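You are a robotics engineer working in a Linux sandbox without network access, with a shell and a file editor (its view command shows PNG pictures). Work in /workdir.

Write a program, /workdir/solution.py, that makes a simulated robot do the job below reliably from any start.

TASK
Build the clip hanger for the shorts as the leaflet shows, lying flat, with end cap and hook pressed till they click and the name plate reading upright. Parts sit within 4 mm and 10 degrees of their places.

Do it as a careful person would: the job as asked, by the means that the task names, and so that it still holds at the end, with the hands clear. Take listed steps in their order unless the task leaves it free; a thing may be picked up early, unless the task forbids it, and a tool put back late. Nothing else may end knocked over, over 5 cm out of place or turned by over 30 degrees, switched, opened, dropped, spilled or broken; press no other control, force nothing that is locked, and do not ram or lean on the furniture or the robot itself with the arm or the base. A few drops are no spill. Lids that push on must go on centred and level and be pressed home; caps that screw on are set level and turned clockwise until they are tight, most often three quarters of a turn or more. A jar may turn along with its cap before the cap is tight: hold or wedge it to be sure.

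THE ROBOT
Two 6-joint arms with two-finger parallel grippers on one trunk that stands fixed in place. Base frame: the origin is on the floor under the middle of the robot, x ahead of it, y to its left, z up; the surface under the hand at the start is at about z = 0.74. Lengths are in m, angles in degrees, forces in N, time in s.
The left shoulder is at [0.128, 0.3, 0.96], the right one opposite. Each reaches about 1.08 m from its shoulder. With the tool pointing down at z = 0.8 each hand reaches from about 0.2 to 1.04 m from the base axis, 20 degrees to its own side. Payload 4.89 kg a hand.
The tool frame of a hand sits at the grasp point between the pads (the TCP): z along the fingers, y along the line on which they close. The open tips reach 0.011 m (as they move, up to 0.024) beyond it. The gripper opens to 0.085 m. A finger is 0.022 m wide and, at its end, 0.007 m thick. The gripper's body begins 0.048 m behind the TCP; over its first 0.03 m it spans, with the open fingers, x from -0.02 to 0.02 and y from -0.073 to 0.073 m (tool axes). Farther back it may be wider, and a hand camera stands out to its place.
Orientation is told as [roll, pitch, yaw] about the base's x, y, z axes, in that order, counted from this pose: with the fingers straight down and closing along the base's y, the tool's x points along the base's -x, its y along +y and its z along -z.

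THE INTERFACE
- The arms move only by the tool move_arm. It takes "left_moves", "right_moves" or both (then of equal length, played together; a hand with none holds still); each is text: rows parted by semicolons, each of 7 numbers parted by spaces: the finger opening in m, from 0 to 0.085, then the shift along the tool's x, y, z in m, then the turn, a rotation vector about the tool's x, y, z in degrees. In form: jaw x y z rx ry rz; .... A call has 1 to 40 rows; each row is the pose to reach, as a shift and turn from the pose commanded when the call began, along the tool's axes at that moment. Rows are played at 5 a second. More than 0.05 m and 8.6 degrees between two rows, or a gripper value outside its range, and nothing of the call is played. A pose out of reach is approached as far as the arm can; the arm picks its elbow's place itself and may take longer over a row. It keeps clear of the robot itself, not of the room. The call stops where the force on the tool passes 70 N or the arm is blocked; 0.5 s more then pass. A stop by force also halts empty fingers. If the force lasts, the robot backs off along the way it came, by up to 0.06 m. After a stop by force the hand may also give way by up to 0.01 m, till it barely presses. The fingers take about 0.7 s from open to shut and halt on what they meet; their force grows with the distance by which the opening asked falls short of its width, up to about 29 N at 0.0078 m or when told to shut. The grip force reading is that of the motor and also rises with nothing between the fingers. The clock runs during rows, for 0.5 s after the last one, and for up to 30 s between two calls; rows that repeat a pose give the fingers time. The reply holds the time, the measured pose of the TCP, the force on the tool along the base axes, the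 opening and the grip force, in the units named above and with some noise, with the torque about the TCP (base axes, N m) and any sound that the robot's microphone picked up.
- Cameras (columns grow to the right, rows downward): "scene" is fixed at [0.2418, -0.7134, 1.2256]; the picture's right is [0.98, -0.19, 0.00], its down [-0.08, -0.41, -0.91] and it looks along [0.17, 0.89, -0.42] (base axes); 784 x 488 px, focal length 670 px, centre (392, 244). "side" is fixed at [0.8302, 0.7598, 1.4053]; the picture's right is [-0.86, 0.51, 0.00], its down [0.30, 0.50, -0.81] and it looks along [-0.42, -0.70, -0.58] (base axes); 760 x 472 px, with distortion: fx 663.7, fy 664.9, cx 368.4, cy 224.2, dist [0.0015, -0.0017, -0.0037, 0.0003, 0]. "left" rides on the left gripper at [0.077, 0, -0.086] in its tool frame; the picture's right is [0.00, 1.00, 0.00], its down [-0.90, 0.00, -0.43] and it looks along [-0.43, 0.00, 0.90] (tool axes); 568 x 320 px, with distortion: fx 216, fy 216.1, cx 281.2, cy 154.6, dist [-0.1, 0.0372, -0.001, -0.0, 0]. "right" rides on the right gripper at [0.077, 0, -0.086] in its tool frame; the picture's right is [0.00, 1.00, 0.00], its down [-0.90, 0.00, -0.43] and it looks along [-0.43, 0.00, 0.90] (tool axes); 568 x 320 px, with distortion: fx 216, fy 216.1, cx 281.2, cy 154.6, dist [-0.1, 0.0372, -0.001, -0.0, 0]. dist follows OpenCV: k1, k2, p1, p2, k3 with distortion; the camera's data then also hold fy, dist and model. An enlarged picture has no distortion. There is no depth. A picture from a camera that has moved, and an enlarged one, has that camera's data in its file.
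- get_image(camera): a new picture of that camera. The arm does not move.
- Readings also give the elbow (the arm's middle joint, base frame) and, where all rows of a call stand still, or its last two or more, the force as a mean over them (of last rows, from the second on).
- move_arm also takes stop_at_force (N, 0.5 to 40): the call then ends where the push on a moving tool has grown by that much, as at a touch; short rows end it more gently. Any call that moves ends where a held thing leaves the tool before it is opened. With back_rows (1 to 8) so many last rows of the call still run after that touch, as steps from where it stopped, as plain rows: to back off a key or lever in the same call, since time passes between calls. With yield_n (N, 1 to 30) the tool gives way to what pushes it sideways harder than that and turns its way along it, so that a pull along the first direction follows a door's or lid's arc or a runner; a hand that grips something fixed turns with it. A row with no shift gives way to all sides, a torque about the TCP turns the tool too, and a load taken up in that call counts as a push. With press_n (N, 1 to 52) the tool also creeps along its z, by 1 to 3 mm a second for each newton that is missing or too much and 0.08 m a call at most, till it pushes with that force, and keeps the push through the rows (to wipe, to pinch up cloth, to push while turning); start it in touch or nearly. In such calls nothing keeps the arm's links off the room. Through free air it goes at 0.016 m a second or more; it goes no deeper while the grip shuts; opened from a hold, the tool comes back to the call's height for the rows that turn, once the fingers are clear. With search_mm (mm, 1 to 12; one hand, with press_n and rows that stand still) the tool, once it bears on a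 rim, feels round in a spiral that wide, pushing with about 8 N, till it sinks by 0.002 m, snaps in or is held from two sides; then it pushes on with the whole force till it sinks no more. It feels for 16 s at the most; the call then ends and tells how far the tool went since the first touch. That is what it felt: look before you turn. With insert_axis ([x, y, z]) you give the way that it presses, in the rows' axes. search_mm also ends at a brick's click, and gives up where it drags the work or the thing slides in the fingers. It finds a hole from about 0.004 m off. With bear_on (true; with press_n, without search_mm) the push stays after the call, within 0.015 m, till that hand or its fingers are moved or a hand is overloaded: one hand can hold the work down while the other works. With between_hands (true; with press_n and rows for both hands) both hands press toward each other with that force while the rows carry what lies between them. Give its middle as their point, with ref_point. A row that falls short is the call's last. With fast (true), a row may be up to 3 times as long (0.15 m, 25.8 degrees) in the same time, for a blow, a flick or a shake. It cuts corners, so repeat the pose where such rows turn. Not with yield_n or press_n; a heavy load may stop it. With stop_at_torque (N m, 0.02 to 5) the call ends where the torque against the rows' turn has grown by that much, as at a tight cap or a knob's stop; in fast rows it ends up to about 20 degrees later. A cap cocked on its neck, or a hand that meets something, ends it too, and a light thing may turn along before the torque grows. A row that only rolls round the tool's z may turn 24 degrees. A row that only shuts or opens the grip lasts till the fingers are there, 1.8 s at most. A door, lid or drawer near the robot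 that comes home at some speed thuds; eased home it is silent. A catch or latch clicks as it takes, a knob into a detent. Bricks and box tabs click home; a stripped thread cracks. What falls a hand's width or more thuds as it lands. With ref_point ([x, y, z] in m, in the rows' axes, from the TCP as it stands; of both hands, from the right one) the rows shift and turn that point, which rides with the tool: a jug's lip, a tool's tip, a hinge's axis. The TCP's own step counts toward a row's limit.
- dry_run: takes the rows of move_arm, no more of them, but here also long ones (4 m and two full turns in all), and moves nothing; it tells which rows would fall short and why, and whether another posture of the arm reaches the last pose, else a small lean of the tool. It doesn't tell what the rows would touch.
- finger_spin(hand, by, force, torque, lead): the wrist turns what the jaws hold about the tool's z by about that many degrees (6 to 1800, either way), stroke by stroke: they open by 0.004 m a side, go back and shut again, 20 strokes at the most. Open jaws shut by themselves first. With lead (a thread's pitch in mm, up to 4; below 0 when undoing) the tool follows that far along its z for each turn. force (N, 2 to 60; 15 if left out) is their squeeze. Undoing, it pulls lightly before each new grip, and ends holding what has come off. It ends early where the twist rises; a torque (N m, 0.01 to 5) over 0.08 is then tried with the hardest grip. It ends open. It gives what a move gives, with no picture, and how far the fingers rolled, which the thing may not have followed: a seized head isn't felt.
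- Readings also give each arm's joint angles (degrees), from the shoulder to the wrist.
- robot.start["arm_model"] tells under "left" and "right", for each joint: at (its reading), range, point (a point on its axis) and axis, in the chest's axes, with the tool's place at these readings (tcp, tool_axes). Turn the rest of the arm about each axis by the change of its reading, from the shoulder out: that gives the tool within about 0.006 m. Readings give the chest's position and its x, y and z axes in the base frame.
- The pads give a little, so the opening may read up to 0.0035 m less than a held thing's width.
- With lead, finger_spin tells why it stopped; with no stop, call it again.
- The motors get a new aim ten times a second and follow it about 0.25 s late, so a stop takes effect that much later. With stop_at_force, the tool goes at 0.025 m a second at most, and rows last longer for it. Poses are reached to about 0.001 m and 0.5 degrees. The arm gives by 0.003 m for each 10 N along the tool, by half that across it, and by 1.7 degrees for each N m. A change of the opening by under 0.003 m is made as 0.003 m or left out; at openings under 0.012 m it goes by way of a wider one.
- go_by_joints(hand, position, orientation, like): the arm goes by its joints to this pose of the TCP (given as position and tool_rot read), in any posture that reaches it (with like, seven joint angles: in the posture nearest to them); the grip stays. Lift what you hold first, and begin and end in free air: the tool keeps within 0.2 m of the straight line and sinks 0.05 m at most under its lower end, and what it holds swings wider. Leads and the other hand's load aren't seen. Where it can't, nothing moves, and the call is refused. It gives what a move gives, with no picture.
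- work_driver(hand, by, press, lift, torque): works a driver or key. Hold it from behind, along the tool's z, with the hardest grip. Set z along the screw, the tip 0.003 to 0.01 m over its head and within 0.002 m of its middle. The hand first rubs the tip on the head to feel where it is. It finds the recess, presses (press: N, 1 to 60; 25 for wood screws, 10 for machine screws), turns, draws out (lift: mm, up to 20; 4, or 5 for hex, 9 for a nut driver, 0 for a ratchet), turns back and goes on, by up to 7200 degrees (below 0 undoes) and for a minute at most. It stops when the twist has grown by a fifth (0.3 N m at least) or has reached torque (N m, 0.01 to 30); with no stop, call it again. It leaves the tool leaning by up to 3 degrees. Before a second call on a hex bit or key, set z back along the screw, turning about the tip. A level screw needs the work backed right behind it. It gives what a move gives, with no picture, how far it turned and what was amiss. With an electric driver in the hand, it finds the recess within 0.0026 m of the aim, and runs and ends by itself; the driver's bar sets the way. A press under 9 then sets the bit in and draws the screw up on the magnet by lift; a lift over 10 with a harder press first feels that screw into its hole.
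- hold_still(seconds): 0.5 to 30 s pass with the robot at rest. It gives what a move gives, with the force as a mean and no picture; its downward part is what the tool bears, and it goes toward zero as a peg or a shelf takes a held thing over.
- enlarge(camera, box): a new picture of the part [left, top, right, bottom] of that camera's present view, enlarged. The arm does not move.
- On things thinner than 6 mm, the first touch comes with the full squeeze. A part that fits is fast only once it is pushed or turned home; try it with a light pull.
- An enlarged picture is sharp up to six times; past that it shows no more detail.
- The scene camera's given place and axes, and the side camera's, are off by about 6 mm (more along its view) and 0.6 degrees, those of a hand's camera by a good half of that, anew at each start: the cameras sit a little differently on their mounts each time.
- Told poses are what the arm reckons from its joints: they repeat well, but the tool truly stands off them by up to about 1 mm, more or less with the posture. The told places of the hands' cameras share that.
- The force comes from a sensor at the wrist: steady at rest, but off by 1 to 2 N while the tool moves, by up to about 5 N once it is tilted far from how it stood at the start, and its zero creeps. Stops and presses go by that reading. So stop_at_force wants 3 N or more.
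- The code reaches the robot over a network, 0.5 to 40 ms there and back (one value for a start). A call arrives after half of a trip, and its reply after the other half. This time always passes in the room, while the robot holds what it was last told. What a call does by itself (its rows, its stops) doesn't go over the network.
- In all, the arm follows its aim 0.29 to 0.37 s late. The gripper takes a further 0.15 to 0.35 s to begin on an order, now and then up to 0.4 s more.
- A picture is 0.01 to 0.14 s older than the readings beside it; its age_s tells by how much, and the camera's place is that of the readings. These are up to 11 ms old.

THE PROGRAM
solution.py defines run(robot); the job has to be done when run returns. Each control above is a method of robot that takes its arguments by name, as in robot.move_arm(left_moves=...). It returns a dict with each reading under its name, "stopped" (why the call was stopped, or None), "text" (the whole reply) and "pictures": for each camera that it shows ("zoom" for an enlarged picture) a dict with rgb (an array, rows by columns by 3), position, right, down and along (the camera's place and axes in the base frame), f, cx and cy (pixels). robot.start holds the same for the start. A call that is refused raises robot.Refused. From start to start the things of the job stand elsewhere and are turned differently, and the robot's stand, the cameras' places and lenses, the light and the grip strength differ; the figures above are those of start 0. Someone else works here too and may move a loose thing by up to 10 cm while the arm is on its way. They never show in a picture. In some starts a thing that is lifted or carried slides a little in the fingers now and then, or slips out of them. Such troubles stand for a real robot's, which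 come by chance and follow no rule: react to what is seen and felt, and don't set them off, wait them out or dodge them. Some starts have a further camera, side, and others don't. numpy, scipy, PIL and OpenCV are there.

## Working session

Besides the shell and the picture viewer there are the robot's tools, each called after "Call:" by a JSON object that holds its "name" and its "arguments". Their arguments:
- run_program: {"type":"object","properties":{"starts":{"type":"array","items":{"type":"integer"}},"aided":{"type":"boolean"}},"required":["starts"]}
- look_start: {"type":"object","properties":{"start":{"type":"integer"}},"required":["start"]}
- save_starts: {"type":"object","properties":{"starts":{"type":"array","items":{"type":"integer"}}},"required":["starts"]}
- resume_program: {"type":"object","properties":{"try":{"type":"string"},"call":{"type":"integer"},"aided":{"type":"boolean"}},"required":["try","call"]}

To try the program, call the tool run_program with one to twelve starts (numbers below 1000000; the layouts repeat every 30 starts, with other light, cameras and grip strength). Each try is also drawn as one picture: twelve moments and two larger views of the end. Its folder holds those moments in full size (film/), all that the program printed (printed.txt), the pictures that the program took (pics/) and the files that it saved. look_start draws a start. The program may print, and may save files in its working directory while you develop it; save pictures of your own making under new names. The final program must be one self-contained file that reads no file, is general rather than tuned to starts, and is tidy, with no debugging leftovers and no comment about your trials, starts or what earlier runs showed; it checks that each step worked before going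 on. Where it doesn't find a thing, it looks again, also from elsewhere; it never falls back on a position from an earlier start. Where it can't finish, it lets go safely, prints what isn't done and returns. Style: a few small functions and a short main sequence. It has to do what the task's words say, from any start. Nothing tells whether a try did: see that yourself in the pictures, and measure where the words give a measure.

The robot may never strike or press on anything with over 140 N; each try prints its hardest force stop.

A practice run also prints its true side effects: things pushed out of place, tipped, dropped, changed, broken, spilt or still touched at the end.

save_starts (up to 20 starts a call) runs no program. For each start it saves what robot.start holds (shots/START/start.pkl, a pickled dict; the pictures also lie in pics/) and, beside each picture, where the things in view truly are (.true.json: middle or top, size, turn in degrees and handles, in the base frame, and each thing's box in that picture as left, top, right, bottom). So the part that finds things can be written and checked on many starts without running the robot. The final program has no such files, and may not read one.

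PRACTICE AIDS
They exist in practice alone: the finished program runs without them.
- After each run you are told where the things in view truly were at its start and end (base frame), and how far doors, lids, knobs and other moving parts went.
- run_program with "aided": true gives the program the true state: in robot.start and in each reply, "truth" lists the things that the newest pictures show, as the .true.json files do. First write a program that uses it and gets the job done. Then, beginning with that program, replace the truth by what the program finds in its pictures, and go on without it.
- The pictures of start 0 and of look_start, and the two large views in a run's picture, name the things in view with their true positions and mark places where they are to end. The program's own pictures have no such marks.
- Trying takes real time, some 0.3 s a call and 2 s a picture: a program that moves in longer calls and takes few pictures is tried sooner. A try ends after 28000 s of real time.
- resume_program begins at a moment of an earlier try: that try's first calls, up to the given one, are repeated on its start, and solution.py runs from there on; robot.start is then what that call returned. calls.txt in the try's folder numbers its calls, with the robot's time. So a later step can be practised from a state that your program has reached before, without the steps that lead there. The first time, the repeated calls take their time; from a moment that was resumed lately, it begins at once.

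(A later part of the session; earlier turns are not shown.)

Call:
{"name": "run_program", "arguments": {"starts": [285,315,345,304,334,300,301,305,307,309,311,316], "aided": true}}

```text
start 285: the program ran to its end; ended at 712 s after 399 calls; force stops 0; side effects: none; picture: runs/046_start285/film.png
truly, at the start (base frame, m): waistband clip middle [0.777, 0.271, 0.754], turned 175.0 degrees; waistband clip middle [0.666, -0.352, 0.754], turned -76.0 degrees; non-slip sleeve middle [0.567, -0.04, 0.754], turned 180.0 degrees; hanger rod middle [0.512, -0.09, 0.759], turned -180.0 degrees; size cube middle [0.66, -0.31, 0.754], turned -90.0 degrees; name plate middle [0.593, -0.352, 0.752], turned 132.0 degrees; rod end cap middle [0.572, 0.18, 0.753], turned 90.0 degrees; swivel hook middle [0.784, 0.17, 0.756], turned -90.0 degrees; wooden hanger frame middle [0.69, -0.07, 0.754], turned -90.0 degrees; green project board middle [0.682, -0.07, 0.75], turned -90.0 degrees
truly, at the end (base frame, m): waistband clip middle [0.638, 0.049, 0.754], turned -90.0 degrees; waistband clip middle [0.638, -0.195, 0.754], turned -90.0 degrees; non-slip sleeve middle [0.648, -0.073, 0.754], turned -10.0 degrees; hanger rod middle [0.648, -0.076, 0.753], turned -180.0 degrees; size cube middle [0.747, -0.072, 0.754], turned -90.0 degrees; name plate middle [0.71, -0.072, 0.763], turned -90.0 degrees; rod end cap middle [0.648, 0.09, 0.753], turned 1.0 degrees; swivel hook middle [0.78, -0.073, 0.754], turned -90.0 degrees
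Looking again: the right hand missed its grip
Looking again: the left clip is off its place
drop cube
Looking again: the right hand lost its load
drop name plate
Looking again: the right hand lost its load
The hanger is built.
real 1211 moves 276 pics 82

start 315: the program ran to its end; ended at 710 s after 408 calls; force stops 0; side effects: none; picture: runs/046_start315/film.png
truly, at the start (base frame, m): waistband clip middle [0.777, 0.271, 0.754], turned 175.0 degrees; waistband clip middle [0.666, -0.352, 0.754], turned -76.0 degrees; non-slip sleeve middle [0.567, -0.04, 0.754], turned 180.0 degrees; hanger rod middle [0.512, -0.09, 0.759], turned -180.0 degrees; size cube middle [0.66, -0.31, 0.754], turned -90.0 degrees; name plate middle [0.593, -0.352, 0.752], turned 132.0 degrees; rod end cap middle [0.572, 0.18, 0.753], turned 90.0 degrees; swivel hook middle [0.784, 0.17, 0.756], turned -90.0 degrees; wooden hanger frame middle [0.69, -0.07, 0.754], turned -90.0 degrees; green project board middle [0.682, -0.07, 0.75], turned -90.0 degrees
truly, at the end (base frame, m): waistband clip middle [0.639, 0.051, 0.754], turned -90.0 degrees; waistband clip middle [0.637, -0.194, 0.754], turned -90.0 degrees; non-slip sleeve middle [0.648, -0.072, 0.754], turned -8.0 degrees; hanger rod middle [0.649, -0.074, 0.753], turned 180.0 degrees; size cube middle [0.748, -0.072, 0.754], turned -90.0 degrees; name plate middle [0.711, -0.072, 0.763], turned -90.0 degrees; rod end cap middle [0.65, 0.092, 0.753], turned 179.0 degrees; swivel hook middle [0.78, -0.072, 0.754], turned -90.0 degrees
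Looking again: the sleeve is not where it was
Looking again: the left clip is off its place
drop cube
Looking again: the right hand lost its load
drop name plate
Looking again: the right hand lost its load
The hanger is built.
real 1146 moves 280 pics 84

start 345: the program ran to its end; ended at 710 s after 408 calls; force stops 0; side effects: none; picture: runs/046_start345/film.png
truly, at the start (base frame, m): waistband clip middle [0.777, 0.271, 0.754], turned 175.0 degrees; waistband clip middle [0.666, -0.352, 0.754], turned -76.0 degrees; non-slip sleeve middle [0.567, -0.04, 0.754], turned 180.0 degrees; hanger rod middle [0.512, -0.089, 0.759], turned -180.0 degrees; size cube middle [0.66, -0.31, 0.754], turned -90.0 degrees; name plate middle [0.593, -0.352, 0.752], turned 132.0 degrees; rod end cap middle [0.572, 0.18, 0.753], turned 90.0 degrees; swivel hook middle [0.784, 0.17, 0.756], turned -90.0 degrees; wooden hanger frame middle [0.69, -0.07, 0.754], turned -90.0 degrees; green project board middle [0.682, -0.07, 0.75], turned -90.0 degrees
truly, at the end (base frame, m): waistband clip middle [0.638, 0.049, 0.754], turned -90.0 degrees; waistband clip middle [0.638, -0.196, 0.754], turned -90.0 degrees; non-slip sleeve middle [0.648, -0.074, 0.754], turned -8.0 degrees; hanger rod middle [0.649, -0.076, 0.753], turned -180.0 degrees; size cube middle [0.747, -0.073, 0.754], turned -90.0 degrees; name plate middle [0.71, -0.073, 0.763], turned -89.0 degrees; rod end cap middle [0.648, 0.09, 0.753], turned 0.0 degrees; swivel hook middle [0.78, -0.073, 0.754], turned -90.0 degrees
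Looking again: the left clip is off its place
drop end cap
Looking again: the left hand lost its load
drop cube
Looking again: the right hand lost its load
drop name plate
Looking again: the right hand lost its load
The hanger is built.
real 1207 moves 283 pics 82

start 304: the program ran to its end; ended at 674 s after 400 calls; force stops 0; side effects: none; picture: runs/046_start304/film.png
truly, at the start (base frame, m): waistband clip middle [0.643, 0.261, 0.754], turned 151.0 degrees; waistband clip middle [0.733, -0.199, 0.754], turned -50.0 degrees; non-slip sleeve middle [0.467, -0.04, 0.754], turned 171.0 degrees; hanger rod middle [0.412, -0.09, 0.759], turned -180.0 degrees; size cube middle [0.56, -0.31, 0.754], turned -90.0 degrees; name plate middle [0.693, -0.342, 0.752], turned -120.0 degrees; rod end cap middle [0.472, 0.18, 0.753], turned 90.0 degrees; swivel hook middle [0.684, 0.17, 0.756], turned -90.0 degrees; wooden hanger frame middle [0.59, -0.07, 0.754], turned -90.0 degrees; green project board middle [0.582, -0.07, 0.75], turned -90.0 degrees; clip hanger leaflet middle [0.918, -0.065, 0.873], turned -94.0 degrees
truly, at the end (base frame, m): waistband clip middle [0.538, 0.049, 0.754], turned -90.0 degrees; waistband clip middle [0.537, -0.195, 0.754], turned -90.0 degrees; non-slip sleeve middle [0.548, -0.073, 0.754], turned -8.0 degrees; hanger rod middle [0.549, -0.075, 0.753], turned 180.0 degrees; size cube middle [0.647, -0.073, 0.754], turned -148.0 degrees; name plate middle [0.61, -0.073, 0.763], turned -90.0 degrees; rod end cap middle [0.549, 0.091, 0.753], turned 0.0 degrees; swivel hook middle [0.68, -0.073, 0.754], turned -90.0 degrees
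drop right clip
Looking again: the right hand lost its load
Looking again: the right clip is off its place
drop cube
Looking again: the right hand lost its load
drop name plate
Looking again: the right hand lost its load
The hanger is built.
real 1155 moves 276 pics 83

start 334: the program ran to its end; ended at 574 s after 330 calls; force stops 0; side effects: none; picture: runs/046_start334/film.png
truly, at the start (base frame, m): waistband clip middle [0.643, 0.261, 0.754], turned 151.0 degrees; waistband clip middle [0.733, -0.199, 0.754], turned -50.0 degrees; non-slip sleeve middle [0.467, -0.04, 0.754], turned 171.0 degrees; hanger rod middle [0.412, -0.089, 0.759], turned -180.0 degrees; size cube middle [0.56, -0.31, 0.754], turned -90.0 degrees; name plate middle [0.693, -0.342, 0.752], turned -120.0 degrees; rod end cap middle [0.472, 0.18, 0.753], turned 90.0 degrees; swivel hook middle [0.684, 0.17, 0.756], turned -90.0 degrees; wooden hanger frame middle [0.59, -0.07, 0.754], turned -90.0 degrees; green project board middle [0.582, -0.07, 0.75], turned -90.0 degrees; clip hanger leaflet middle [0.918, -0.065, 0.873], turned -94.0 degrees
truly, at the end (base frame, m): waistband clip middle [0.538, 0.05, 0.754], turned -90.0 degrees; waistband clip middle [0.538, -0.195, 0.754], turned -90.0 degrees; non-slip sleeve middle [0.548, -0.073, 0.754], turned -4.0 degrees; hanger rod middle [0.548, -0.074, 0.753], turned -180.0 degrees; size cube middle [0.647, -0.072, 0.754], turned -90.0 degrees; name plate middle [0.61, -0.071, 0.763], turned -90.0 degrees; rod end cap middle [0.548, 0.092, 0.753], turned 0.0 degrees; swivel hook middle [0.68, -0.072, 0.754], turned -90.0 degrees
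drop cube
Looking again: the right hand lost its load
drop name plate
Looking again: the right hand lost its load
The hanger is built.
real 1017 moves 233 pics 65

start 300: the program ran to its end; ended at 1050 s after 616 calls; force stops 0; side effects: none; picture: runs/046_start300/film.png
truly, at the start (base frame, m): waistband clip middle [0.373, 0.288, 0.754], turned -163.0 degrees; waistband clip middle [0.226, -0.075, 0.754], turned 176.0 degrees; non-slip sleeve middle [0.317, 0.11, 0.754], turned 178.0 degrees; hanger rod middle [0.262, 0.06, 0.759], turned -180.0 degrees; size cube middle [0.41, -0.16, 0.754], turned -90.0 degrees; name plate middle [0.577, -0.215, 0.752], turned 149.0 degrees; rod end cap middle [0.322, 0.33, 0.753], turned 90.0 degrees; swivel hook middle [0.534, 0.32, 0.756], turned -90.0 degrees; clip hanger leaflet middle [0.771, 0.079, 0.873], turned -87.0 degrees; wooden hanger frame middle [0.44, 0.08, 0.754], turned -90.0 degrees; green project board middle [0.432, 0.08, 0.75], turned -90.0 degrees
truly, at the end (base frame, m): waistband clip middle [0.399, 0.175, 0.754], turned -83.0 degrees; waistband clip middle [0.427, -0.067, 0.754], turned -87.0 degrees; non-slip sleeve middle [0.423, 0.055, 0.754], turned -130.0 degrees; hanger rod middle [0.423, 0.052, 0.753], turned -173.0 degrees; size cube middle [0.472, -0.158, 0.754], turned -90.0 degrees; name plate middle [0.577, -0.215, 0.752], turned 149.0 degrees; rod end cap middle [0.389, 0.248, 0.755], turned -29.0 degrees; swivel hook middle [0.535, 0.319, 0.756], turned -90.0 degrees
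drop left clip
Looking again: the left hand lost its load
Looking again: the left hand lost its load
drop end cap
Looking again: the left hand lost its load
Looking again: the left hand lost its load
Looking again: the part did not click
Looking again: the part did not click
Looking again: the part did not click
Looking again: the part did not click
Looking again: the part did not click
Looking again: the part did not click
Looking again: the end cap is not where it was
Not fitted: end cap, cube, hook, name plate
real 1980 moves 448 pics 100

start 301: the program ran to its end; ended at 616 s after 363 calls; force stops 0; side effects: none; picture: runs/046_start301/film.png
truly, at the start (base frame, m): waistband clip middle [0.433, 0.311, 0.754], turned -167.0 degrees; waistband clip middle [0.389, -0.377, 0.752], turned -42.0 degrees; non-slip sleeve middle [0.367, 0.01, 0.754], turned 176.0 degrees; hanger rod middle [0.312, -0.039, 0.759], turned -180.0 degrees; size cube middle [0.46, -0.26, 0.754], turned -90.0 degrees; name plate middle [0.539, -0.333, 0.752], turned 134.0 degrees; rod end cap middle [0.372, 0.23, 0.753], turned 90.0 degrees; swivel hook middle [0.584, 0.22, 0.756], turned -90.0 degrees; wooden hanger frame middle [0.49, -0.02, 0.754], turned -90.0 degrees; green project board middle [0.482, -0.02, 0.75], turned -90.0 degrees; clip hanger leaflet middle [0.815, 0.003, 0.873], turned -89.0 degrees
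truly, at the end (base frame, m): waistband clip middle [0.437, 0.1, 0.754], turned -90.0 degrees; waistband clip middle [0.438, -0.144, 0.754], turned -90.0 degrees; non-slip sleeve middle [0.448, -0.022, 0.754], turned -4.0 degrees; hanger rod middle [0.448, -0.025, 0.753], turned -180.0 degrees; size cube middle [0.547, -0.022, 0.754], turned -89.0 degrees; name plate middle [0.51, -0.023, 0.763], turned -89.0 degrees; rod end cap middle [0.448, 0.141, 0.753], turned 0.0 degrees; swivel hook middle [0.58, -0.022, 0.754], turned -90.0 degrees
drop right clip
Looking again: the right hand lost its load
drop cube
Looking again: the right hand lost its load
drop name plate
Looking again: the right hand lost its load
The hanger is built.
real 1017 moves 256 pics 71

start 305: the program ran to its end; ended at 631 s after 367 calls; force stops 0; side effects: none; picture: runs/046_start305/film.png
truly, at the start (base frame, m): waistband clip middle [0.599, 0.293, 0.754], turned 57.0 degrees; waistband clip middle [0.524, -0.229, 0.754], turned -53.0 degrees; non-slip sleeve middle [0.317, 0.01, 0.754], turned 172.0 degrees; hanger rod middle [0.262, -0.039, 0.759], turned -180.0 degrees; size cube middle [0.41, -0.26, 0.754], turned -90.0 degrees; name plate middle [0.602, -0.178, 0.752], turned -139.0 degrees; rod end cap middle [0.322, 0.23, 0.753], turned 90.0 degrees; swivel hook middle [0.534, 0.22, 0.756], turned -90.0 degrees; clip hanger leaflet middle [0.766, -0.021, 0.873], turned -91.0 degrees; wooden hanger frame middle [0.44, -0.02, 0.754], turned -90.0 degrees; green project board middle [0.432, -0.02, 0.75], turned -90.0 degrees
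truly, at the end (base frame, m): waistband clip middle [0.388, 0.101, 0.754], turned -90.0 degrees; waistband clip middle [0.387, -0.144, 0.754], turned -90.0 degrees; non-slip sleeve middle [0.398, -0.022, 0.754], turned -8.0 degrees; hanger rod middle [0.399, -0.025, 0.753], turned 180.0 degrees; size cube middle [0.497, -0.022, 0.754], turned 90.0 degrees; name plate middle [0.46, -0.022, 0.763], turned -91.0 degrees; rod end cap middle [0.399, 0.141, 0.753], turned 0.0 degrees; swivel hook middle [0.53, -0.023, 0.754], turned -90.0 degrees
drop right clip
Looking again: the right hand lost its load
drop cube
Looking again: the right hand lost its load
drop name plate
Looking again: the right hand lost its load
The hanger is built.
real 1077 moves 256 pics 73

start 307: the program ran to its end; ended at 717 s after 487 calls; force stops 0; side effects: none; picture: runs/046_start307/film.png
truly, at the start (base frame, m): waistband clip middle [0.54, 0.152, 0.754], turned 136.0 degrees; waistband clip middle [0.269, -0.271, 0.754], turned -5.0 degrees; non-slip sleeve middle [0.317, 0.06, 0.754], turned -177.0 degrees; hanger rod middle [0.262, 0.01, 0.759], turned -180.0 degrees; size cube middle [0.41, -0.21, 0.754], turned -90.0 degrees; name plate middle [0.352, -0.168, 0.752], turned 95.0 degrees; rod end cap middle [0.322, 0.28, 0.753], turned 90.0 degrees; swivel hook middle [0.534, 0.27, 0.756], turned -90.0 degrees; clip hanger leaflet middle [0.767, 0.038, 0.873], turned -90.0 degrees; wooden hanger frame middle [0.44, 0.03, 0.754], turned -90.0 degrees; green project board middle [0.432, 0.03, 0.75], turned -90.0 degrees
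truly, at the end (base frame, m): waistband clip middle [0.387, 0.15, 0.754], turned -90.0 degrees; waistband clip middle [0.387, -0.094, 0.754], turned 90.0 degrees; non-slip sleeve middle [0.397, 0.028, 0.754], turned -5.0 degrees; hanger rod middle [0.398, 0.025, 0.753], turned -180.0 degrees; size cube middle [0.497, 0.028, 0.754], turned -90.0 degrees; name plate middle [0.46, 0.028, 0.763], turned -90.0 degrees; rod end cap middle [0.398, 0.191, 0.753], turned 180.0 degrees; swivel hook middle [0.53, 0.028, 0.754], turned -90.0 degrees
drop right clip
Looking again: the right hand lost its load
drop left clip
Looking again: the left hand lost its load
Looking again: the right hand missed its grip
The hanger is built.
real 1249 moves 290 pics 79

start 309: the program ran to its end; ended at 575 s after 336 calls; force stops 0; side effects: none; picture: runs/046_start309/film.png
truly, at the start (base frame, m): waistband clip middle [0.55, 0.283, 0.754], turned -57.0 degrees; waistband clip middle [0.547, -0.007, 0.754], turned -38.0 degrees; non-slip sleeve middle [0.317, 0.01, 0.754], turned 168.0 degrees; hanger rod middle [0.262, -0.04, 0.759], turned -180.0 degrees; size cube middle [0.41, -0.26, 0.754], turned -90.0 degrees; name plate middle [0.344, -0.24, 0.752], turned -121.0 degrees; rod end cap middle [0.322, 0.23, 0.753], turned 90.0 degrees; swivel hook middle [0.534, 0.22, 0.756], turned -90.0 degrees; clip hanger leaflet middle [0.761, -0.087, 0.873], turned -90.0 degrees; wooden hanger frame middle [0.44, -0.02, 0.754], turned -90.0 degrees; green project board middle [0.432, -0.02, 0.75], turned -90.0 degrees
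truly, at the end (base frame, m): waistband clip middle [0.388, 0.101, 0.754], turned -90.0 degrees; waistband clip middle [0.389, -0.143, 0.754], turned -90.0 degrees; non-slip sleeve middle [0.398, -0.021, 0.754], turned -8.0 degrees; hanger rod middle [0.399, -0.023, 0.753], turned -180.0 degrees; size cube middle [0.498, -0.021, 0.754], turned -90.0 degrees; name plate middle [0.461, -0.021, 0.763], turned -90.0 degrees; rod end cap middle [0.399, 0.143, 0.753], turned 0.0 degrees; swivel hook middle [0.53, -0.021, 0.754], turned -90.0 degrees
Looking again: the left hand lost its load
drop cube
Looking again: the right hand lost its load
The hanger is built.
real 1021 moves 238 pics 65

start 311: the program ran to its end; ended at 808 s after 481 calls; force stops 0; side effects: none; picture: runs/046_start311/film.png
truly, at the start (base frame, m): waistband clip middle [0.382, 0.187, 0.754], turned 4.0 degrees; waistband clip middle [0.55, -0.209, 0.754], turned 134.0 degrees; non-slip sleeve middle [0.317, 0.01, 0.754], turned 179.0 degrees; hanger rod middle [0.262, -0.04, 0.759], turned -180.0 degrees; size cube middle [0.41, -0.26, 0.754], turned -90.0 degrees; name plate middle [0.36, -0.274, 0.752], turned 155.0 degrees; rod end cap middle [0.322, 0.23, 0.753], turned 90.0 degrees; swivel hook middle [0.534, 0.22, 0.756], turned -90.0 degrees; wooden hanger frame middle [0.44, -0.02, 0.754], turned -90.0 degrees; green project board middle [0.432, -0.02, 0.75], turned -90.0 degrees; clip hanger leaflet middle [0.762, 0.039, 0.873], turned -92.0 degrees
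truly, at the end (base frame, m): waistband clip middle [0.389, 0.097, 0.754], turned -90.0 degrees; waistband clip middle [0.388, -0.149, 0.754], turned -90.0 degrees; non-slip sleeve middle [0.399, -0.026, 0.754], turned -7.0 degrees; hanger rod middle [0.399, -0.028, 0.753], turned -180.0 degrees; size cube middle [0.498, -0.026, 0.754], turned -90.0 degrees; name plate middle [0.462, -0.026, 0.763], turned -90.0 degrees; rod end cap middle [0.4, 0.138, 0.753], turned 0.0 degrees; swivel hook middle [0.531, -0.026, 0.754], turned -90.0 degrees
drop right clip
Looking again: the right hand lost its load
drop left clip
Looking again: the left hand lost its load
Looking again: the part did not click
drop hook
Looking again: the left hand lost its load
drop name plate
Looking again: the right hand lost its load
The hanger is built.
real 1377 moves 338 pics 90

start 316: the program ran to its end; ended at 519 s after 297 calls; force stops 0; side effects: none; picture: runs/046_start316/film.png
truly, at the start (base frame, m): waistband clip middle [0.584, 0.242, 0.754], turned 39.0 degrees; waistband clip middle [0.355, -0.344, 0.754], turned 60.0 degrees; non-slip sleeve middle [0.317, -0.04, 0.754], turned 177.0 degrees; hanger rod middle [0.262, -0.09, 0.759], turned -180.0 degrees; size cube middle [0.41, -0.31, 0.754], turned -90.0 degrees; name plate middle [0.551, -0.25, 0.752], turned 53.0 degrees; rod end cap middle [0.322, 0.18, 0.753], turned 90.0 degrees; swivel hook middle [0.534, 0.17, 0.756], turned -90.0 degrees; clip hanger leaflet middle [0.759, -0.049, 0.873], turned -92.0 degrees; wooden hanger frame middle [0.44, -0.07, 0.754], turned -90.0 degrees; green project board middle [0.432, -0.07, 0.75], turned -90.0 degrees
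truly, at the end (base frame, m): waistband clip middle [0.389, 0.05, 0.754], turned -90.0 degrees; waistband clip middle [0.388, -0.195, 0.754], turned -90.0 degrees; non-slip sleeve middle [0.398, -0.073, 0.754], turned -8.0 degrees; hanger rod middle [0.399, -0.076, 0.753], turned -180.0 degrees; size cube middle [0.498, -0.074, 0.754], turned -90.0 degrees; name plate middle [0.46, -0.073, 0.763], turned -90.0 degrees; rod end cap middle [0.399, 0.09, 0.753], turned 0.0 degrees; swivel hook middle [0.531, -0.074, 0.754], turned -90.0 degrees; blue denim shorts middle [0.467, 0.82, 0.745], its own corners (two of the hem, then the upper outer ends) [[0.705, 1.136, 0.753], [0.704, 0.504, 0.748], [0.226, 0.622, 0.747], [0.226, 1.015, 0.757]], the middle of its top edge [0.225, 0.82, 0.744], 100% lying open
drop left clip
Looking again: the left hand lost its load
The hanger is built.
real 872 moves 214 pics 56
```

```bash
cd /workdir; ls; wc -l src/*.py clean.py; cat mk.sh; ls runs | tail -30
```

```text
cal0_left.npy
cal0_right.npy
clean.py
gcal.py
gcal2.py
lib0.py
meas.py
meas2.py
mk.sh
mont.py
mp.py
old
pics
runs
shots
solution.py
src
start0
t1.py
t10.py
t11.py
t12.py
t13.py
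t14.py
t15.py
t16.py
t17.py
t18.py
t19.py
t2.py
t20.py
t21.py
t22.py
t23.py
t24.py
t25.py
t26.py
t27.py
t28.py
t3.py
t4.py
t5.py
t6.py
t7.py
t8.py
t9.py
tl.py
   115 src/a_geom.py
   100 src/b_view.py
   163 src/c_parts.py
   189 src/d_arm.py
   431 src/e_job.py
    32 src/t_drop.py
    22 src/t_frame.py
    21 src/t_near.py
    26 src/t_play.py
    13 src/t_reach.py
    31 src/t_rod.py
    20 src/t_tip.py
    81 src/z_debug.py
   998 clean.py
  2242 total
#!/bin/bash
cd /workdir; cat src/a_geom.py src/b_view.py src/c_parts.py src/d_arm.py src/e_job.py > clean.py
if [ "$1" = clean ]; then cp clean.py solution.py; else cat clean.py src/z_debug.py > solution.py; fi
python3 -c "import solution"; wc -l clean.py
044_start249
044_start252
044_start255
044_start257
044_start258
044_start259
045_start270
045_start271
045_start274
045_start276
045_start277
045_start280
045_start281
045_start283
045_start284
045_start285
045_start286
045_start288
046_start285
046_start300
046_start301
046_start304
046_start305
046_start307
046_start309
046_start311
046_start315
046_start316
046_start334
046_start345
```

```bash
cd /workdir; cat src/a_geom.py src/b_view.py src/c_parts.py
```

```text
"""Builds the clip hanger of the leaflet, lying flat on the green mat.

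Lengths are in mm and angles in degrees. A pose is a 4 x 4 matrix. The frame's own x points
to the hook and its y to the end cap; every other part is gripped across its own y.
"""
from collections import Counter
from contextlib import suppress
from dataclasses import dataclass

import cv2
import numpy as np
from scipy.ndimage import gaussian_filter, gaussian_filter1d
from scipy.optimize import least_squares
from scipy.spatial.transform import Rotation

TABLE = 740                     # about where the work surface is
MAT = (210, 340, 6)             # half depth, half width and thickness of the mat
MAT_RGB = np.array([75.0, 115.0, 95.0])
GRID = 20                       # spacing of the lines on the mat
CONTRAST = np.array([[0.3, 1, 0], [0.4, -1, 1], [0.3, 0, -1]])   # brightness and two colour differences
TIP = 24                        # from the TCP to the tips of nearly shut fingers
PAD = 11                        # half the width of a finger
OPEN = 85                       # the fingers' widest opening
WRIST_OFFSET = 134              # how far the wrist stands beside the plane of the arm
CARRY = 40                      # height of the fingertips at which a load clears all on the mat, even if it slides
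OUTSIDE, HALFWAY = 325, 121     # how far the rod is short of home before it goes in, and when the grip is changed


class Trouble(Exception):
    """A step did not go as planned."""


# ---------------------------------------------------------------- geometry

def pose(x=0.0, y=0.0, z=0.0, yaw=0.0, pitch=0.0, roll=0.0):
    matrix = np.eye(4)
    matrix[:3, :3] = Rotation.from_euler("ZYX", [yaw, pitch, roll], degrees=True).as_matrix()
    matrix[:3, 3] = x, y, z
    return matrix


def numbers(matrix):
    """The x, y, z, yaw, pitch and roll of a pose."""
    return np.append(matrix[:3, 3], Rotation.from_matrix(matrix[:3, :3]).as_euler("ZYX", degrees=True))


def inverse(matrix):
    return np.linalg.inv(matrix)


def distance(one, other):
    """How far two poses are apart, a degree counting as a millimetre."""
    return np.linalg.norm(numbers(inverse(one) @ other))


def at(matrix, points):
    """Points given in a pose's own axes, in the outer ones."""
    return np.asarray(points, float) @ matrix[:3, :3].T + matrix[:3, 3]


def wrap(angle, period=360):
    return (angle + period / 2) % period - period / 2


def box(x0, x1, y0, y1):
    """Corners, counterclockwise as in all outlines."""
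    return np.array([(x0, y0), (x1, y0), (x1, y1), (x0, y1)], float)


def mirrored(*corners):
    """The outline whose half on the -y side has these corners."""
    return np.array([*corners, *[(x, -y) for x, y in corners[::-1]]], float)


def wire(half, *path):
    """The outline of a band of this half width along a path."""
    path = np.array(path, float)
    steps = np.diff(path, axis=0)
    sides = steps[:, ::-1] * [1, -1] / np.linalg.norm(steps, axis=1)[:, None]
    mitre = np.vstack([sides[:1], sides]) + np.vstack([sides, sides[-1:]])
    mitre *= 2 * half / (mitre ** 2).sum(axis=1)[:, None]
    return np.vstack([path + mitre, (path - mitre)[::-1]])


def lifted(points, z=0.0):
    return np.insert(np.asarray(points, float), 2, z, axis=-1)


def rim(outline, z=0.0):
    """Points along an outline, about 1 mm apart, and the outward normals there."""
    points, normals = [], []
    for start, end in zip(outline, np.roll(outline, -1, axis=0)):
        length = np.linalg.norm(end - start)
        for share in (np.arange(int(length)) + 0.5) / max(int(length), 1):
            points.append(start + share * (end - start))
            normals.append((end - start)[::-1] * [1, -1] / length)
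    return lifted(points, z), lifted(normals)


def raster(middle, half_x, half_y, step):
    """A field of points round a pose: rows run along its x, columns along its y."""
    ticks = [np.arange(-round(half / step), round(half / step) + 1) * step for half in (half_x, half_y)]
    x, y = np.meshgrid(*ticks, indexing="ij")
    return at(middle, np.dstack([x, y, 0 * x]))


def room(outlines, points):
    """How far each point lies outside all of the outlines, seen from above; within one, that is below 0."""
    corner = np.array([-200, -1000])
    free = np.ones((2000, 1600), np.uint8)
    for outline in outlines:
        cv2.fillPoly(free, [np.int32(np.round(outline[:, :2] - corner))], 0)
    x, y = np.moveaxis(np.int32(np.round(np.clip(points[..., :2] - corner, 0, [1599, 1999]))), -1, 0)
    return (cv2.distanceTransform(free, cv2.DIST_L2, 5) - cv2.distanceTransform(1 - free, cv2.DIST_L2, 5))[y, x]


# ---------------------------------------------------------------- pictures

class View:
    """A picture, its colours evened out by the mat's, and its camera as corrected by `mount`."""

    def __init__(self, picture, mount=np.eye(4)):
        rgb = picture["rgb"].astype(np.float32)
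        green = (rgb[..., 1] > 1.15 * rgb[..., 0] + 3) & (rgb[..., 1] > rgb[..., 2])
        self.rgb = rgb * (MAT_RGB / np.median(rgb[green], axis=0)).astype(np.float32) if green.mean() > 0.03 else rgb
        self.focal, self.centre = picture["f"], np.array([picture["cx"], picture["cy"]])
        self.told = pose(*1000 * np.array(picture["position"]))
        axes = np.transpose([picture[axis] for axis in ("right", "down", "along")])
        self.told[:3, :3] = Rotation.from_matrix(axes).as_matrix()
        self.correct(mount)

    def correct(self, mount):
        self.camera = self.told @ mount
        self.eye = self.camera[:3, 3]
        return self

    def pixels(self, points):
        rays = (points - self.eye) @ self.camera[:3, :3]
        return self.centre + self.focal * rays[..., :2] / rays[..., 2:]

    def ground(self, pixels, z):
        rays = lifted((pixels - self.centre) / self.focal, 1) @ self.camera[:3, :3].T
        return self.eye + rays * (z - self.eye[2]) / rays[..., 2:]

    def sample(self, points):
        """Colours at a 2-d field of points; NaN outside the picture."""
        pixels = self.pixels(points).astype(np.float32)
        return cv2.remap(self.rgb, pixels, None, cv2.INTER_LINEAR, borderValue=[np.nan] * 3)


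def mosaic(views, points):
    """Colours at the points, each from the view that looks most straight down on it."""
    colours = np.array([view.sample(points) for view in views])
    slant = np.array([np.linalg.norm(points - view.eye, axis=-1) for view in views]) + 1e4 * np.isnan(colours[..., 0])
    return np.take_along_axis(colours, slant.argmin(axis=0)[None, ..., None], 0)[0]


def likeness(colours, colour):
    """How well each pixel matches a kind of surface, 0 to 1."""
    r, g, b = np.moveaxis(np.log(colours + 8), -1, 0)

    def over(value, limit, soft):
        return np.nan_to_num(np.clip((value - limit) / soft + 0.5, 0, 1))

    grey = over(r - g, -0.13, 0.12) * over(b - r, -0.14, 0.08) * over(r - b, -0.25, 0.1)
    washed_out = over(g - b, 0.3, 0.08) * over(r - g, -0.1, 0.1)        # wood so bright that its red is cut off
    return {"mat": over(g - r, 0.13, 0.12) * over(g - b, 0.02, 0.06),
            "wood": np.maximum(over(r - b, 0.42, 0.2), washed_out) * over(g - r, -0.6, 0.1),
            "red": over(r - g, 0.7, 0.2),
            "blue": over(b - g, 0.13, 0.1) * over(b - r, 0.25, 0.1),
            "grey": grey,
            "black": grey * over(-g, -4.65, 0.3),
            "metal": grey * over(g, 4.4, 0.3)}[colour].astype(np.float32)


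def grid_lines(view, mat):
    """Pixels on the mat's printed lines: those across its x, and those across its y."""
    middle = view.ground(np.array(view.rgb.shape[1::-1]) / 2, mat[2, 3])
    step = 0.25
    points = raster(pose(*middle, numbers(mat)[3]), 100, 100, step)
    colours = np.nan_to_num(view.sample(points))
    bare = cv2.erode(likeness(cv2.blur(colours, (9, 9)), "mat"), np.ones((21, 21))) > 0.5
    light = np.log(colours.sum(axis=-1) + 10)
    for axis, (image, mask, field) in enumerate([(light, bare, points), (light.T, bare.T, points.swapaxes(0, 1))]):
        strips = gaussian_filter1d(gaussian_filter1d(image, 8, axis=1)[:, ::16], 2, axis=0)
        flanks = np.maximum(np.roll(strips, 7, axis=0), np.roll(strips, -7, axis=0))
        before, here, after = strips[:-2], strips[1:-1], strips[2:]
        peak = (here > before) & (here >= after) & (mask[:, ::16] & (strips > flanks + 0.02))[1:-1]
        shift = (before - after)[peak] / (before - 2 * here + after)[peak] / 2
        yield view.pixels(field[1:-1, ::16][peak] + np.outer(shift * step, mat[:3, axis]))


def fit_mount(views, mat):
    """The camera's error on its mount and the mat's pose that put all views' lines on one grid, and how nearly."""
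    lines = [list(grid_lines(view, mat)) for view in views]

    def across(guess):
        mount, plane = pose(*guess[:6]), mat @ pose(0, 0, *guess[6:8])
        return [np.concatenate([view.correct(mount).ground(seen[axis], plane[2, 3]) - plane[:3, 3]
                                for view, seen in zip(views, lines)]) @ plane[:3, axis] for axis in (0, 1)]

    def phases(guess):
        return np.array([np.exp(2j * np.pi * values / GRID).mean() for values in across(guess)])

    def misfit(guess, scale):
        off = np.concatenate([wrap(values - start, GRID) for values, start in zip(across(guess), guess[8:])])
        return np.append(scale * np.arctan(off / scale), guess[:8] / [5, 5, 5, 0.5, 0.5, 0.5, 5, 5])

    shifts = [np.array([a, b, 0, 0, 0, 0, 0, 0]) for a in range(-12, 13, 2) for b in range(-12, 13, 2)]
    guess = max(shifts, key=lambda shift: abs(phases(shift)).sum() - shift @ shift / 1000)
    guess = np.append(guess, np.angle(phases(guess)) / (2 * np.pi) * GRID)
    for scale in (3, 1, 0.4):
        guess = least_squares(misfit, guess, args=(scale,)).x
    return pose(*guess[:6]), mat @ pose(0, 0, *guess[6:8]), np.median(abs(misfit(guess, 10)))


# ---------------------------------------------------------------- parts

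@dataclass(eq=False)
class Part:
    """A part of the hanger. Its origin lies at half its height, on the axis of its hole or pin."""
    name: str
    colour: str
    outline: np.ndarray
    top: float                  # height over the origin at which the outline is seen
    rise: float                 # height of the origin over the mat before it is built in
    seat: np.ndarray            # pose in the frame's axes when the hanger is built
    zone: np.ndarray = None     # what has to be free to fit it, in the frame's axes
    grip: np.ndarray = None     # pose of the fingertips in the part's axes
    width: float = 16           # opening of the fingers then
    period: float = 360         # turn after which it is the same
    marks: tuple = ()           # what tells its ends apart: where it is light (#), or where it is at all (o)
    place: np.ndarray = None    # pose at which it was last seen
    tipped: bool = False        # whether it then lay on a wrong side
    seated: bool = False

    def footprint(self):
        return at(self.place, lifted(self.outline))

    def overlap(self, outlines):
        """How deep it reaches into any of these outlines, seen from above."""
        return -room(outlines, at(self.place, rim(self.outline)[0])).min()

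    def span(self, grip):
        """The opening of the fingers that grip it at this pose in its axes: across it, or end to end."""
        return self.width if abs(grip[1, 1]) > 0.5 else np.ptp(self.outline[:, 0])

    def turns(self, step):
        """The turns to try when looking for it, so fine that its ends move by `step` each time."""
        period = 180 if self.marks else self.period
        count = 4 * int(np.radians(period) * abs(self.outline).max() / step / 4 + 1)
        return np.linspace(0, period, count, endpoint=False)


def make_parts():
    """The parts in the leaflet's order."""
    frame = mirrored((8, -30), (-16.5, -135), (-50, -135), (-50, -153), (-10, -153), (-3, -151), (1, -146), (50, -30))
    hook = wire(1.9, (-55.3, 0), (5.5, 0), (16.6, -13.7), (27.7, -20.2), (40.6, -20.2), (50.1, -12.1),
                (53.3, 0), (50.1, 12.1), (40.6, 20.2), (27.3, 20.2))
    rod = mirrored((-170.3, -4), (-166.5, -5), (-152.5, -5), (-152.5, -2.1), (164.5, -2.1), (168, -1.3))
    cap = mirrored((-9.5, -7.8), (4.5, -7.8), (9.5, -3.8))
    text = ("      ###  #   #  ###  ####  ##### ###      ",
            "     ## ## #   # ## ## #  ##   #  ## ##     ",
            "     ##    #   # #   # #  ##   #  ##        ",
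            "      #### ##### #   # ####    #   ####     ",
            "     #   # #   # ## ## #  #    #  #   #     ",
            "      ###  #   #  ###  #  ##   #   ###      ")
    label = (" " * 44,) * 4 + text + (" " * 44,) * 5
    return [Part("frame", "wood", frame, 7.7, 8, pose()),
            Part("sleeve", "black", box(-111, 111, -8, 8), 7.7, 8, pose(-40, yaw=90),
                 box(-70, -10, -135, 135), pose(z=-5), period=180),
            *[Part(f"{side} clip", "grey", box(-29, 29, -10.8, 10.8), 8, 8, pose(-50, y),
                   box(-85, -20, y - 32, y + 32), pose(-17, 0, -5), 22, marks=(" ####",))
              for side, y in (("right", -123), ("left", 123))],
            Part("rod", "metal", rod, 1.1, 13, pose(-40, -3.5, yaw=90),
                 box(-68, -12, -520, 170), pose(-47, 0, -5.5), 6, marks=("o" + " " * 17, "o" * 18, "o" + " " * 17)),
            Part("end cap", "black", cap, 0, 6.8, pose(-40, 162.5, yaw=90),
                 box(-68, -12, -205, 205), pose(4, 0, -4.8), 15.5, marks=("ooooo ", *["oooooo"] * 3, "ooooo ")),
            Part("cube", "red", box(-8, 8, -8, 8), 7.7, 8, pose(59.5),
                 box(50, 80, -30, 30), pose(4.5, 0, -5), period=180),
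            Part("hook", "metal", hook, 0.9, 10, pose(90),
                 box(-30, 190, -40, 40), pose(-7.8, 0, -4.5, pitch=4), 5),
            Part("name plate", "blue", box(-22, 22, -7.5, 7.5), 5.7, 6, pose(21, z=9, yaw=-90),
                 box(10, 32, -25, 25), pose(), 15, marks=label)]


def stencil(outline, yaw, step):
    """Weights that average over an outline, and weights that average over a border round it."""
    half = int((np.linalg.norm(outline, axis=1).max() + 8) / step)
    corners = at(pose(yaw=yaw), lifted(outline))[:, 1::-1] / step + half
    fine = cv2.fillPoly(np.zeros((6 * half + 3,) * 2, np.uint8), [np.round(3 * corners + 1).astype(np.int32)], 255)
    inside = cv2.resize(fine, (2 * half + 1,) * 2, interpolation=cv2.INTER_AREA).astype(np.float32)
    gap = cv2.distanceTransform((inside < 64).astype(np.uint8), cv2.DIST_L2, 3) * step
    border = ((gap > 2.5) & (gap < 7)).astype(np.float32)
    return inside / inside.sum(), border / border.sum()


def apart(others, points, gap):
    """Which points lie clear of these parts, leaving aside the frame, since things lie on it."""
    return room([other.footprint() for other in others if other.colour != "wood"], points) > gap


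def match(views, part, middle, half, step, turns, others):
    """Score and pose of a part's best match in a level field round a pose, leaving out the other parts."""
    field = raster(middle @ pose(z=part.top), *half, step)
    colours = mosaic(views, field)
    free = apart(others, field, step)
    fit = likeness(colours, part.colour) * free
    clean = 1 - np.maximum(fit, likeness(colours, "grey") * free) - np.isnan(colours[..., 0])
    found = []
    for yaw in turns:
        scores = sum(cv2.filter2D(image, -1, weights, borderType=cv2.BORDER_CONSTANT)
                     for image, weights in zip((fit, 1.5 * clean), stencil(part.outline, yaw, step))) - 1.5
        found.append((scores.max(), yaw, np.unravel_index(scores.argmax(), scores.shape)))
    score, yaw, cell = max(found)
    return score, right_way(views, part, middle @ pose(*at(inverse(middle), field[cell])[:2], yaw=yaw), others)[0]


def right_way(views, part, place, others):
    """The pose or its reverse, whichever the part's marks agree with, and how well they do."""
    if not part.marks:
        return place, 1
    half = part.outline.max(axis=0)
    field = raster(place @ pose(z=part.top), *half + 1, 0.25)
    colours = mosaic(views, field)
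    by_shape = "o" in part.marks[0]
    image = likeness(colours, part.colour) * apart(others, field, 2) if by_shape else np.nan_to_num(colours)[..., 1]
    marks = np.float32([[sign != " " for sign in row] for row in part.marks[::-1]]).T
    marks = cv2.GaussianBlur(cv2.resize(marks, np.int32(8 * half[::-1]), interpolation=cv2.INTER_NEAREST), (0, 0), 1.5)
    ahead, reverse = (cv2.matchTemplate(image, way, cv2.TM_CCOEFF_NORMED).max() for way in (marks, marks[::-1, ::-1]))
    return (place, ahead) if ahead > reverse else (place @ pose(yaw=180), reverse)


def hole_axis(view, place):
    """Which axis of the cube its hole runs along: the face at that end is the most uneven."""
    faces = place @ pose(8, pitch=90), place @ pose(0, 8, yaw=90, pitch=90), place @ pose(z=8)
    light = [np.log(view.sample(raster(face, 3, 4.5, 0.25)).sum(axis=-1) + 1) for face in faces]
    return np.argmax([abs(np.diff(gaussian_filter(face, 3), 2)).mean() for face in light])


def edges(view, part, place, reach):
    """Points of a part's outline, where the picture shows its edge beside them, and which way is out."""
    points, normals = rim(part.outline, part.top)
    world, out = at(place, points), normals @ place[:3, :3].T
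    sight = (view.eye - world) / (view.eye - world)[:, 2:]
    offsets = np.arange(-reach - 1.5, reach + 1.6, 0.1)
    colours = view.sample(world[:, None] + out[:, None] * offsets[:, None])
    seen = ~np.isnan(colours).any(axis=(1, 2)) & ((sight * out).sum(axis=1) * part.top < 0.5)
    colours = gaussian_filter1d(np.nan_to_num(colours), 1, axis=0)
    blur = max(2.5, 7 * (view.eye[2] - place[2, 3]) / view.focal)
    change = np.linalg.norm(gaussian_filter1d(colours, blur, axis=1, order=1) @ CONTRAST, axis=-1)
    inside = likeness(gaussian_filter1d(colours, blur, axis=1), part.colour)
    score = change[:, 15:-15] * inside[:, 5:-25] * (1.3 - inside[:, 25:-5])
    found = offsets[15:-15][score.argmax(axis=1)]
    found[score.max(axis=1) < 0.2] = np.nan
    return points[seen], (world + out * found[:, None])[seen], out[seen]


def refine(views, part, place, level=True):
    """Fits a part's outline to the edges in the views. Gives the pose and the share of the outline that fits."""
    height, pitch, roll = (0.001,) * 3 if level else (10, 5, np.ptp(part.outline[:, 1]) / 15)
    spread = np.array([20, 20, height, 20, pitch, roll])        # how freely each number of the pose may change
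    for reach in (3, 2, 1.5, 1):
        seen = [(view.eye, *edges(view, part, place, reach)) for view in views]

        def misfit(change, scale):
            offs = []
            for eye, points, found, out in seen:
                world = at(place @ pose(*change * spread), points)
                level_with = eye + (world - eye) * (found[:, 2:] - eye[2]) / (world[:, 2:] - eye[2])
                offs.append(np.nan_to_num(((found - level_with) * out).sum(axis=1), nan=reach))
            return np.append(scale * np.arctan(np.concatenate(offs) / scale), 3 * change)

        change = least_squares(misfit, np.zeros(6), args=(reach / 3,)).x
        offs = misfit(change, 10)[:-6]
        place = place @ pose(*change * spread)
    return place, np.sum(abs(offs) < 0.6) / max(len(offs), 20)
```

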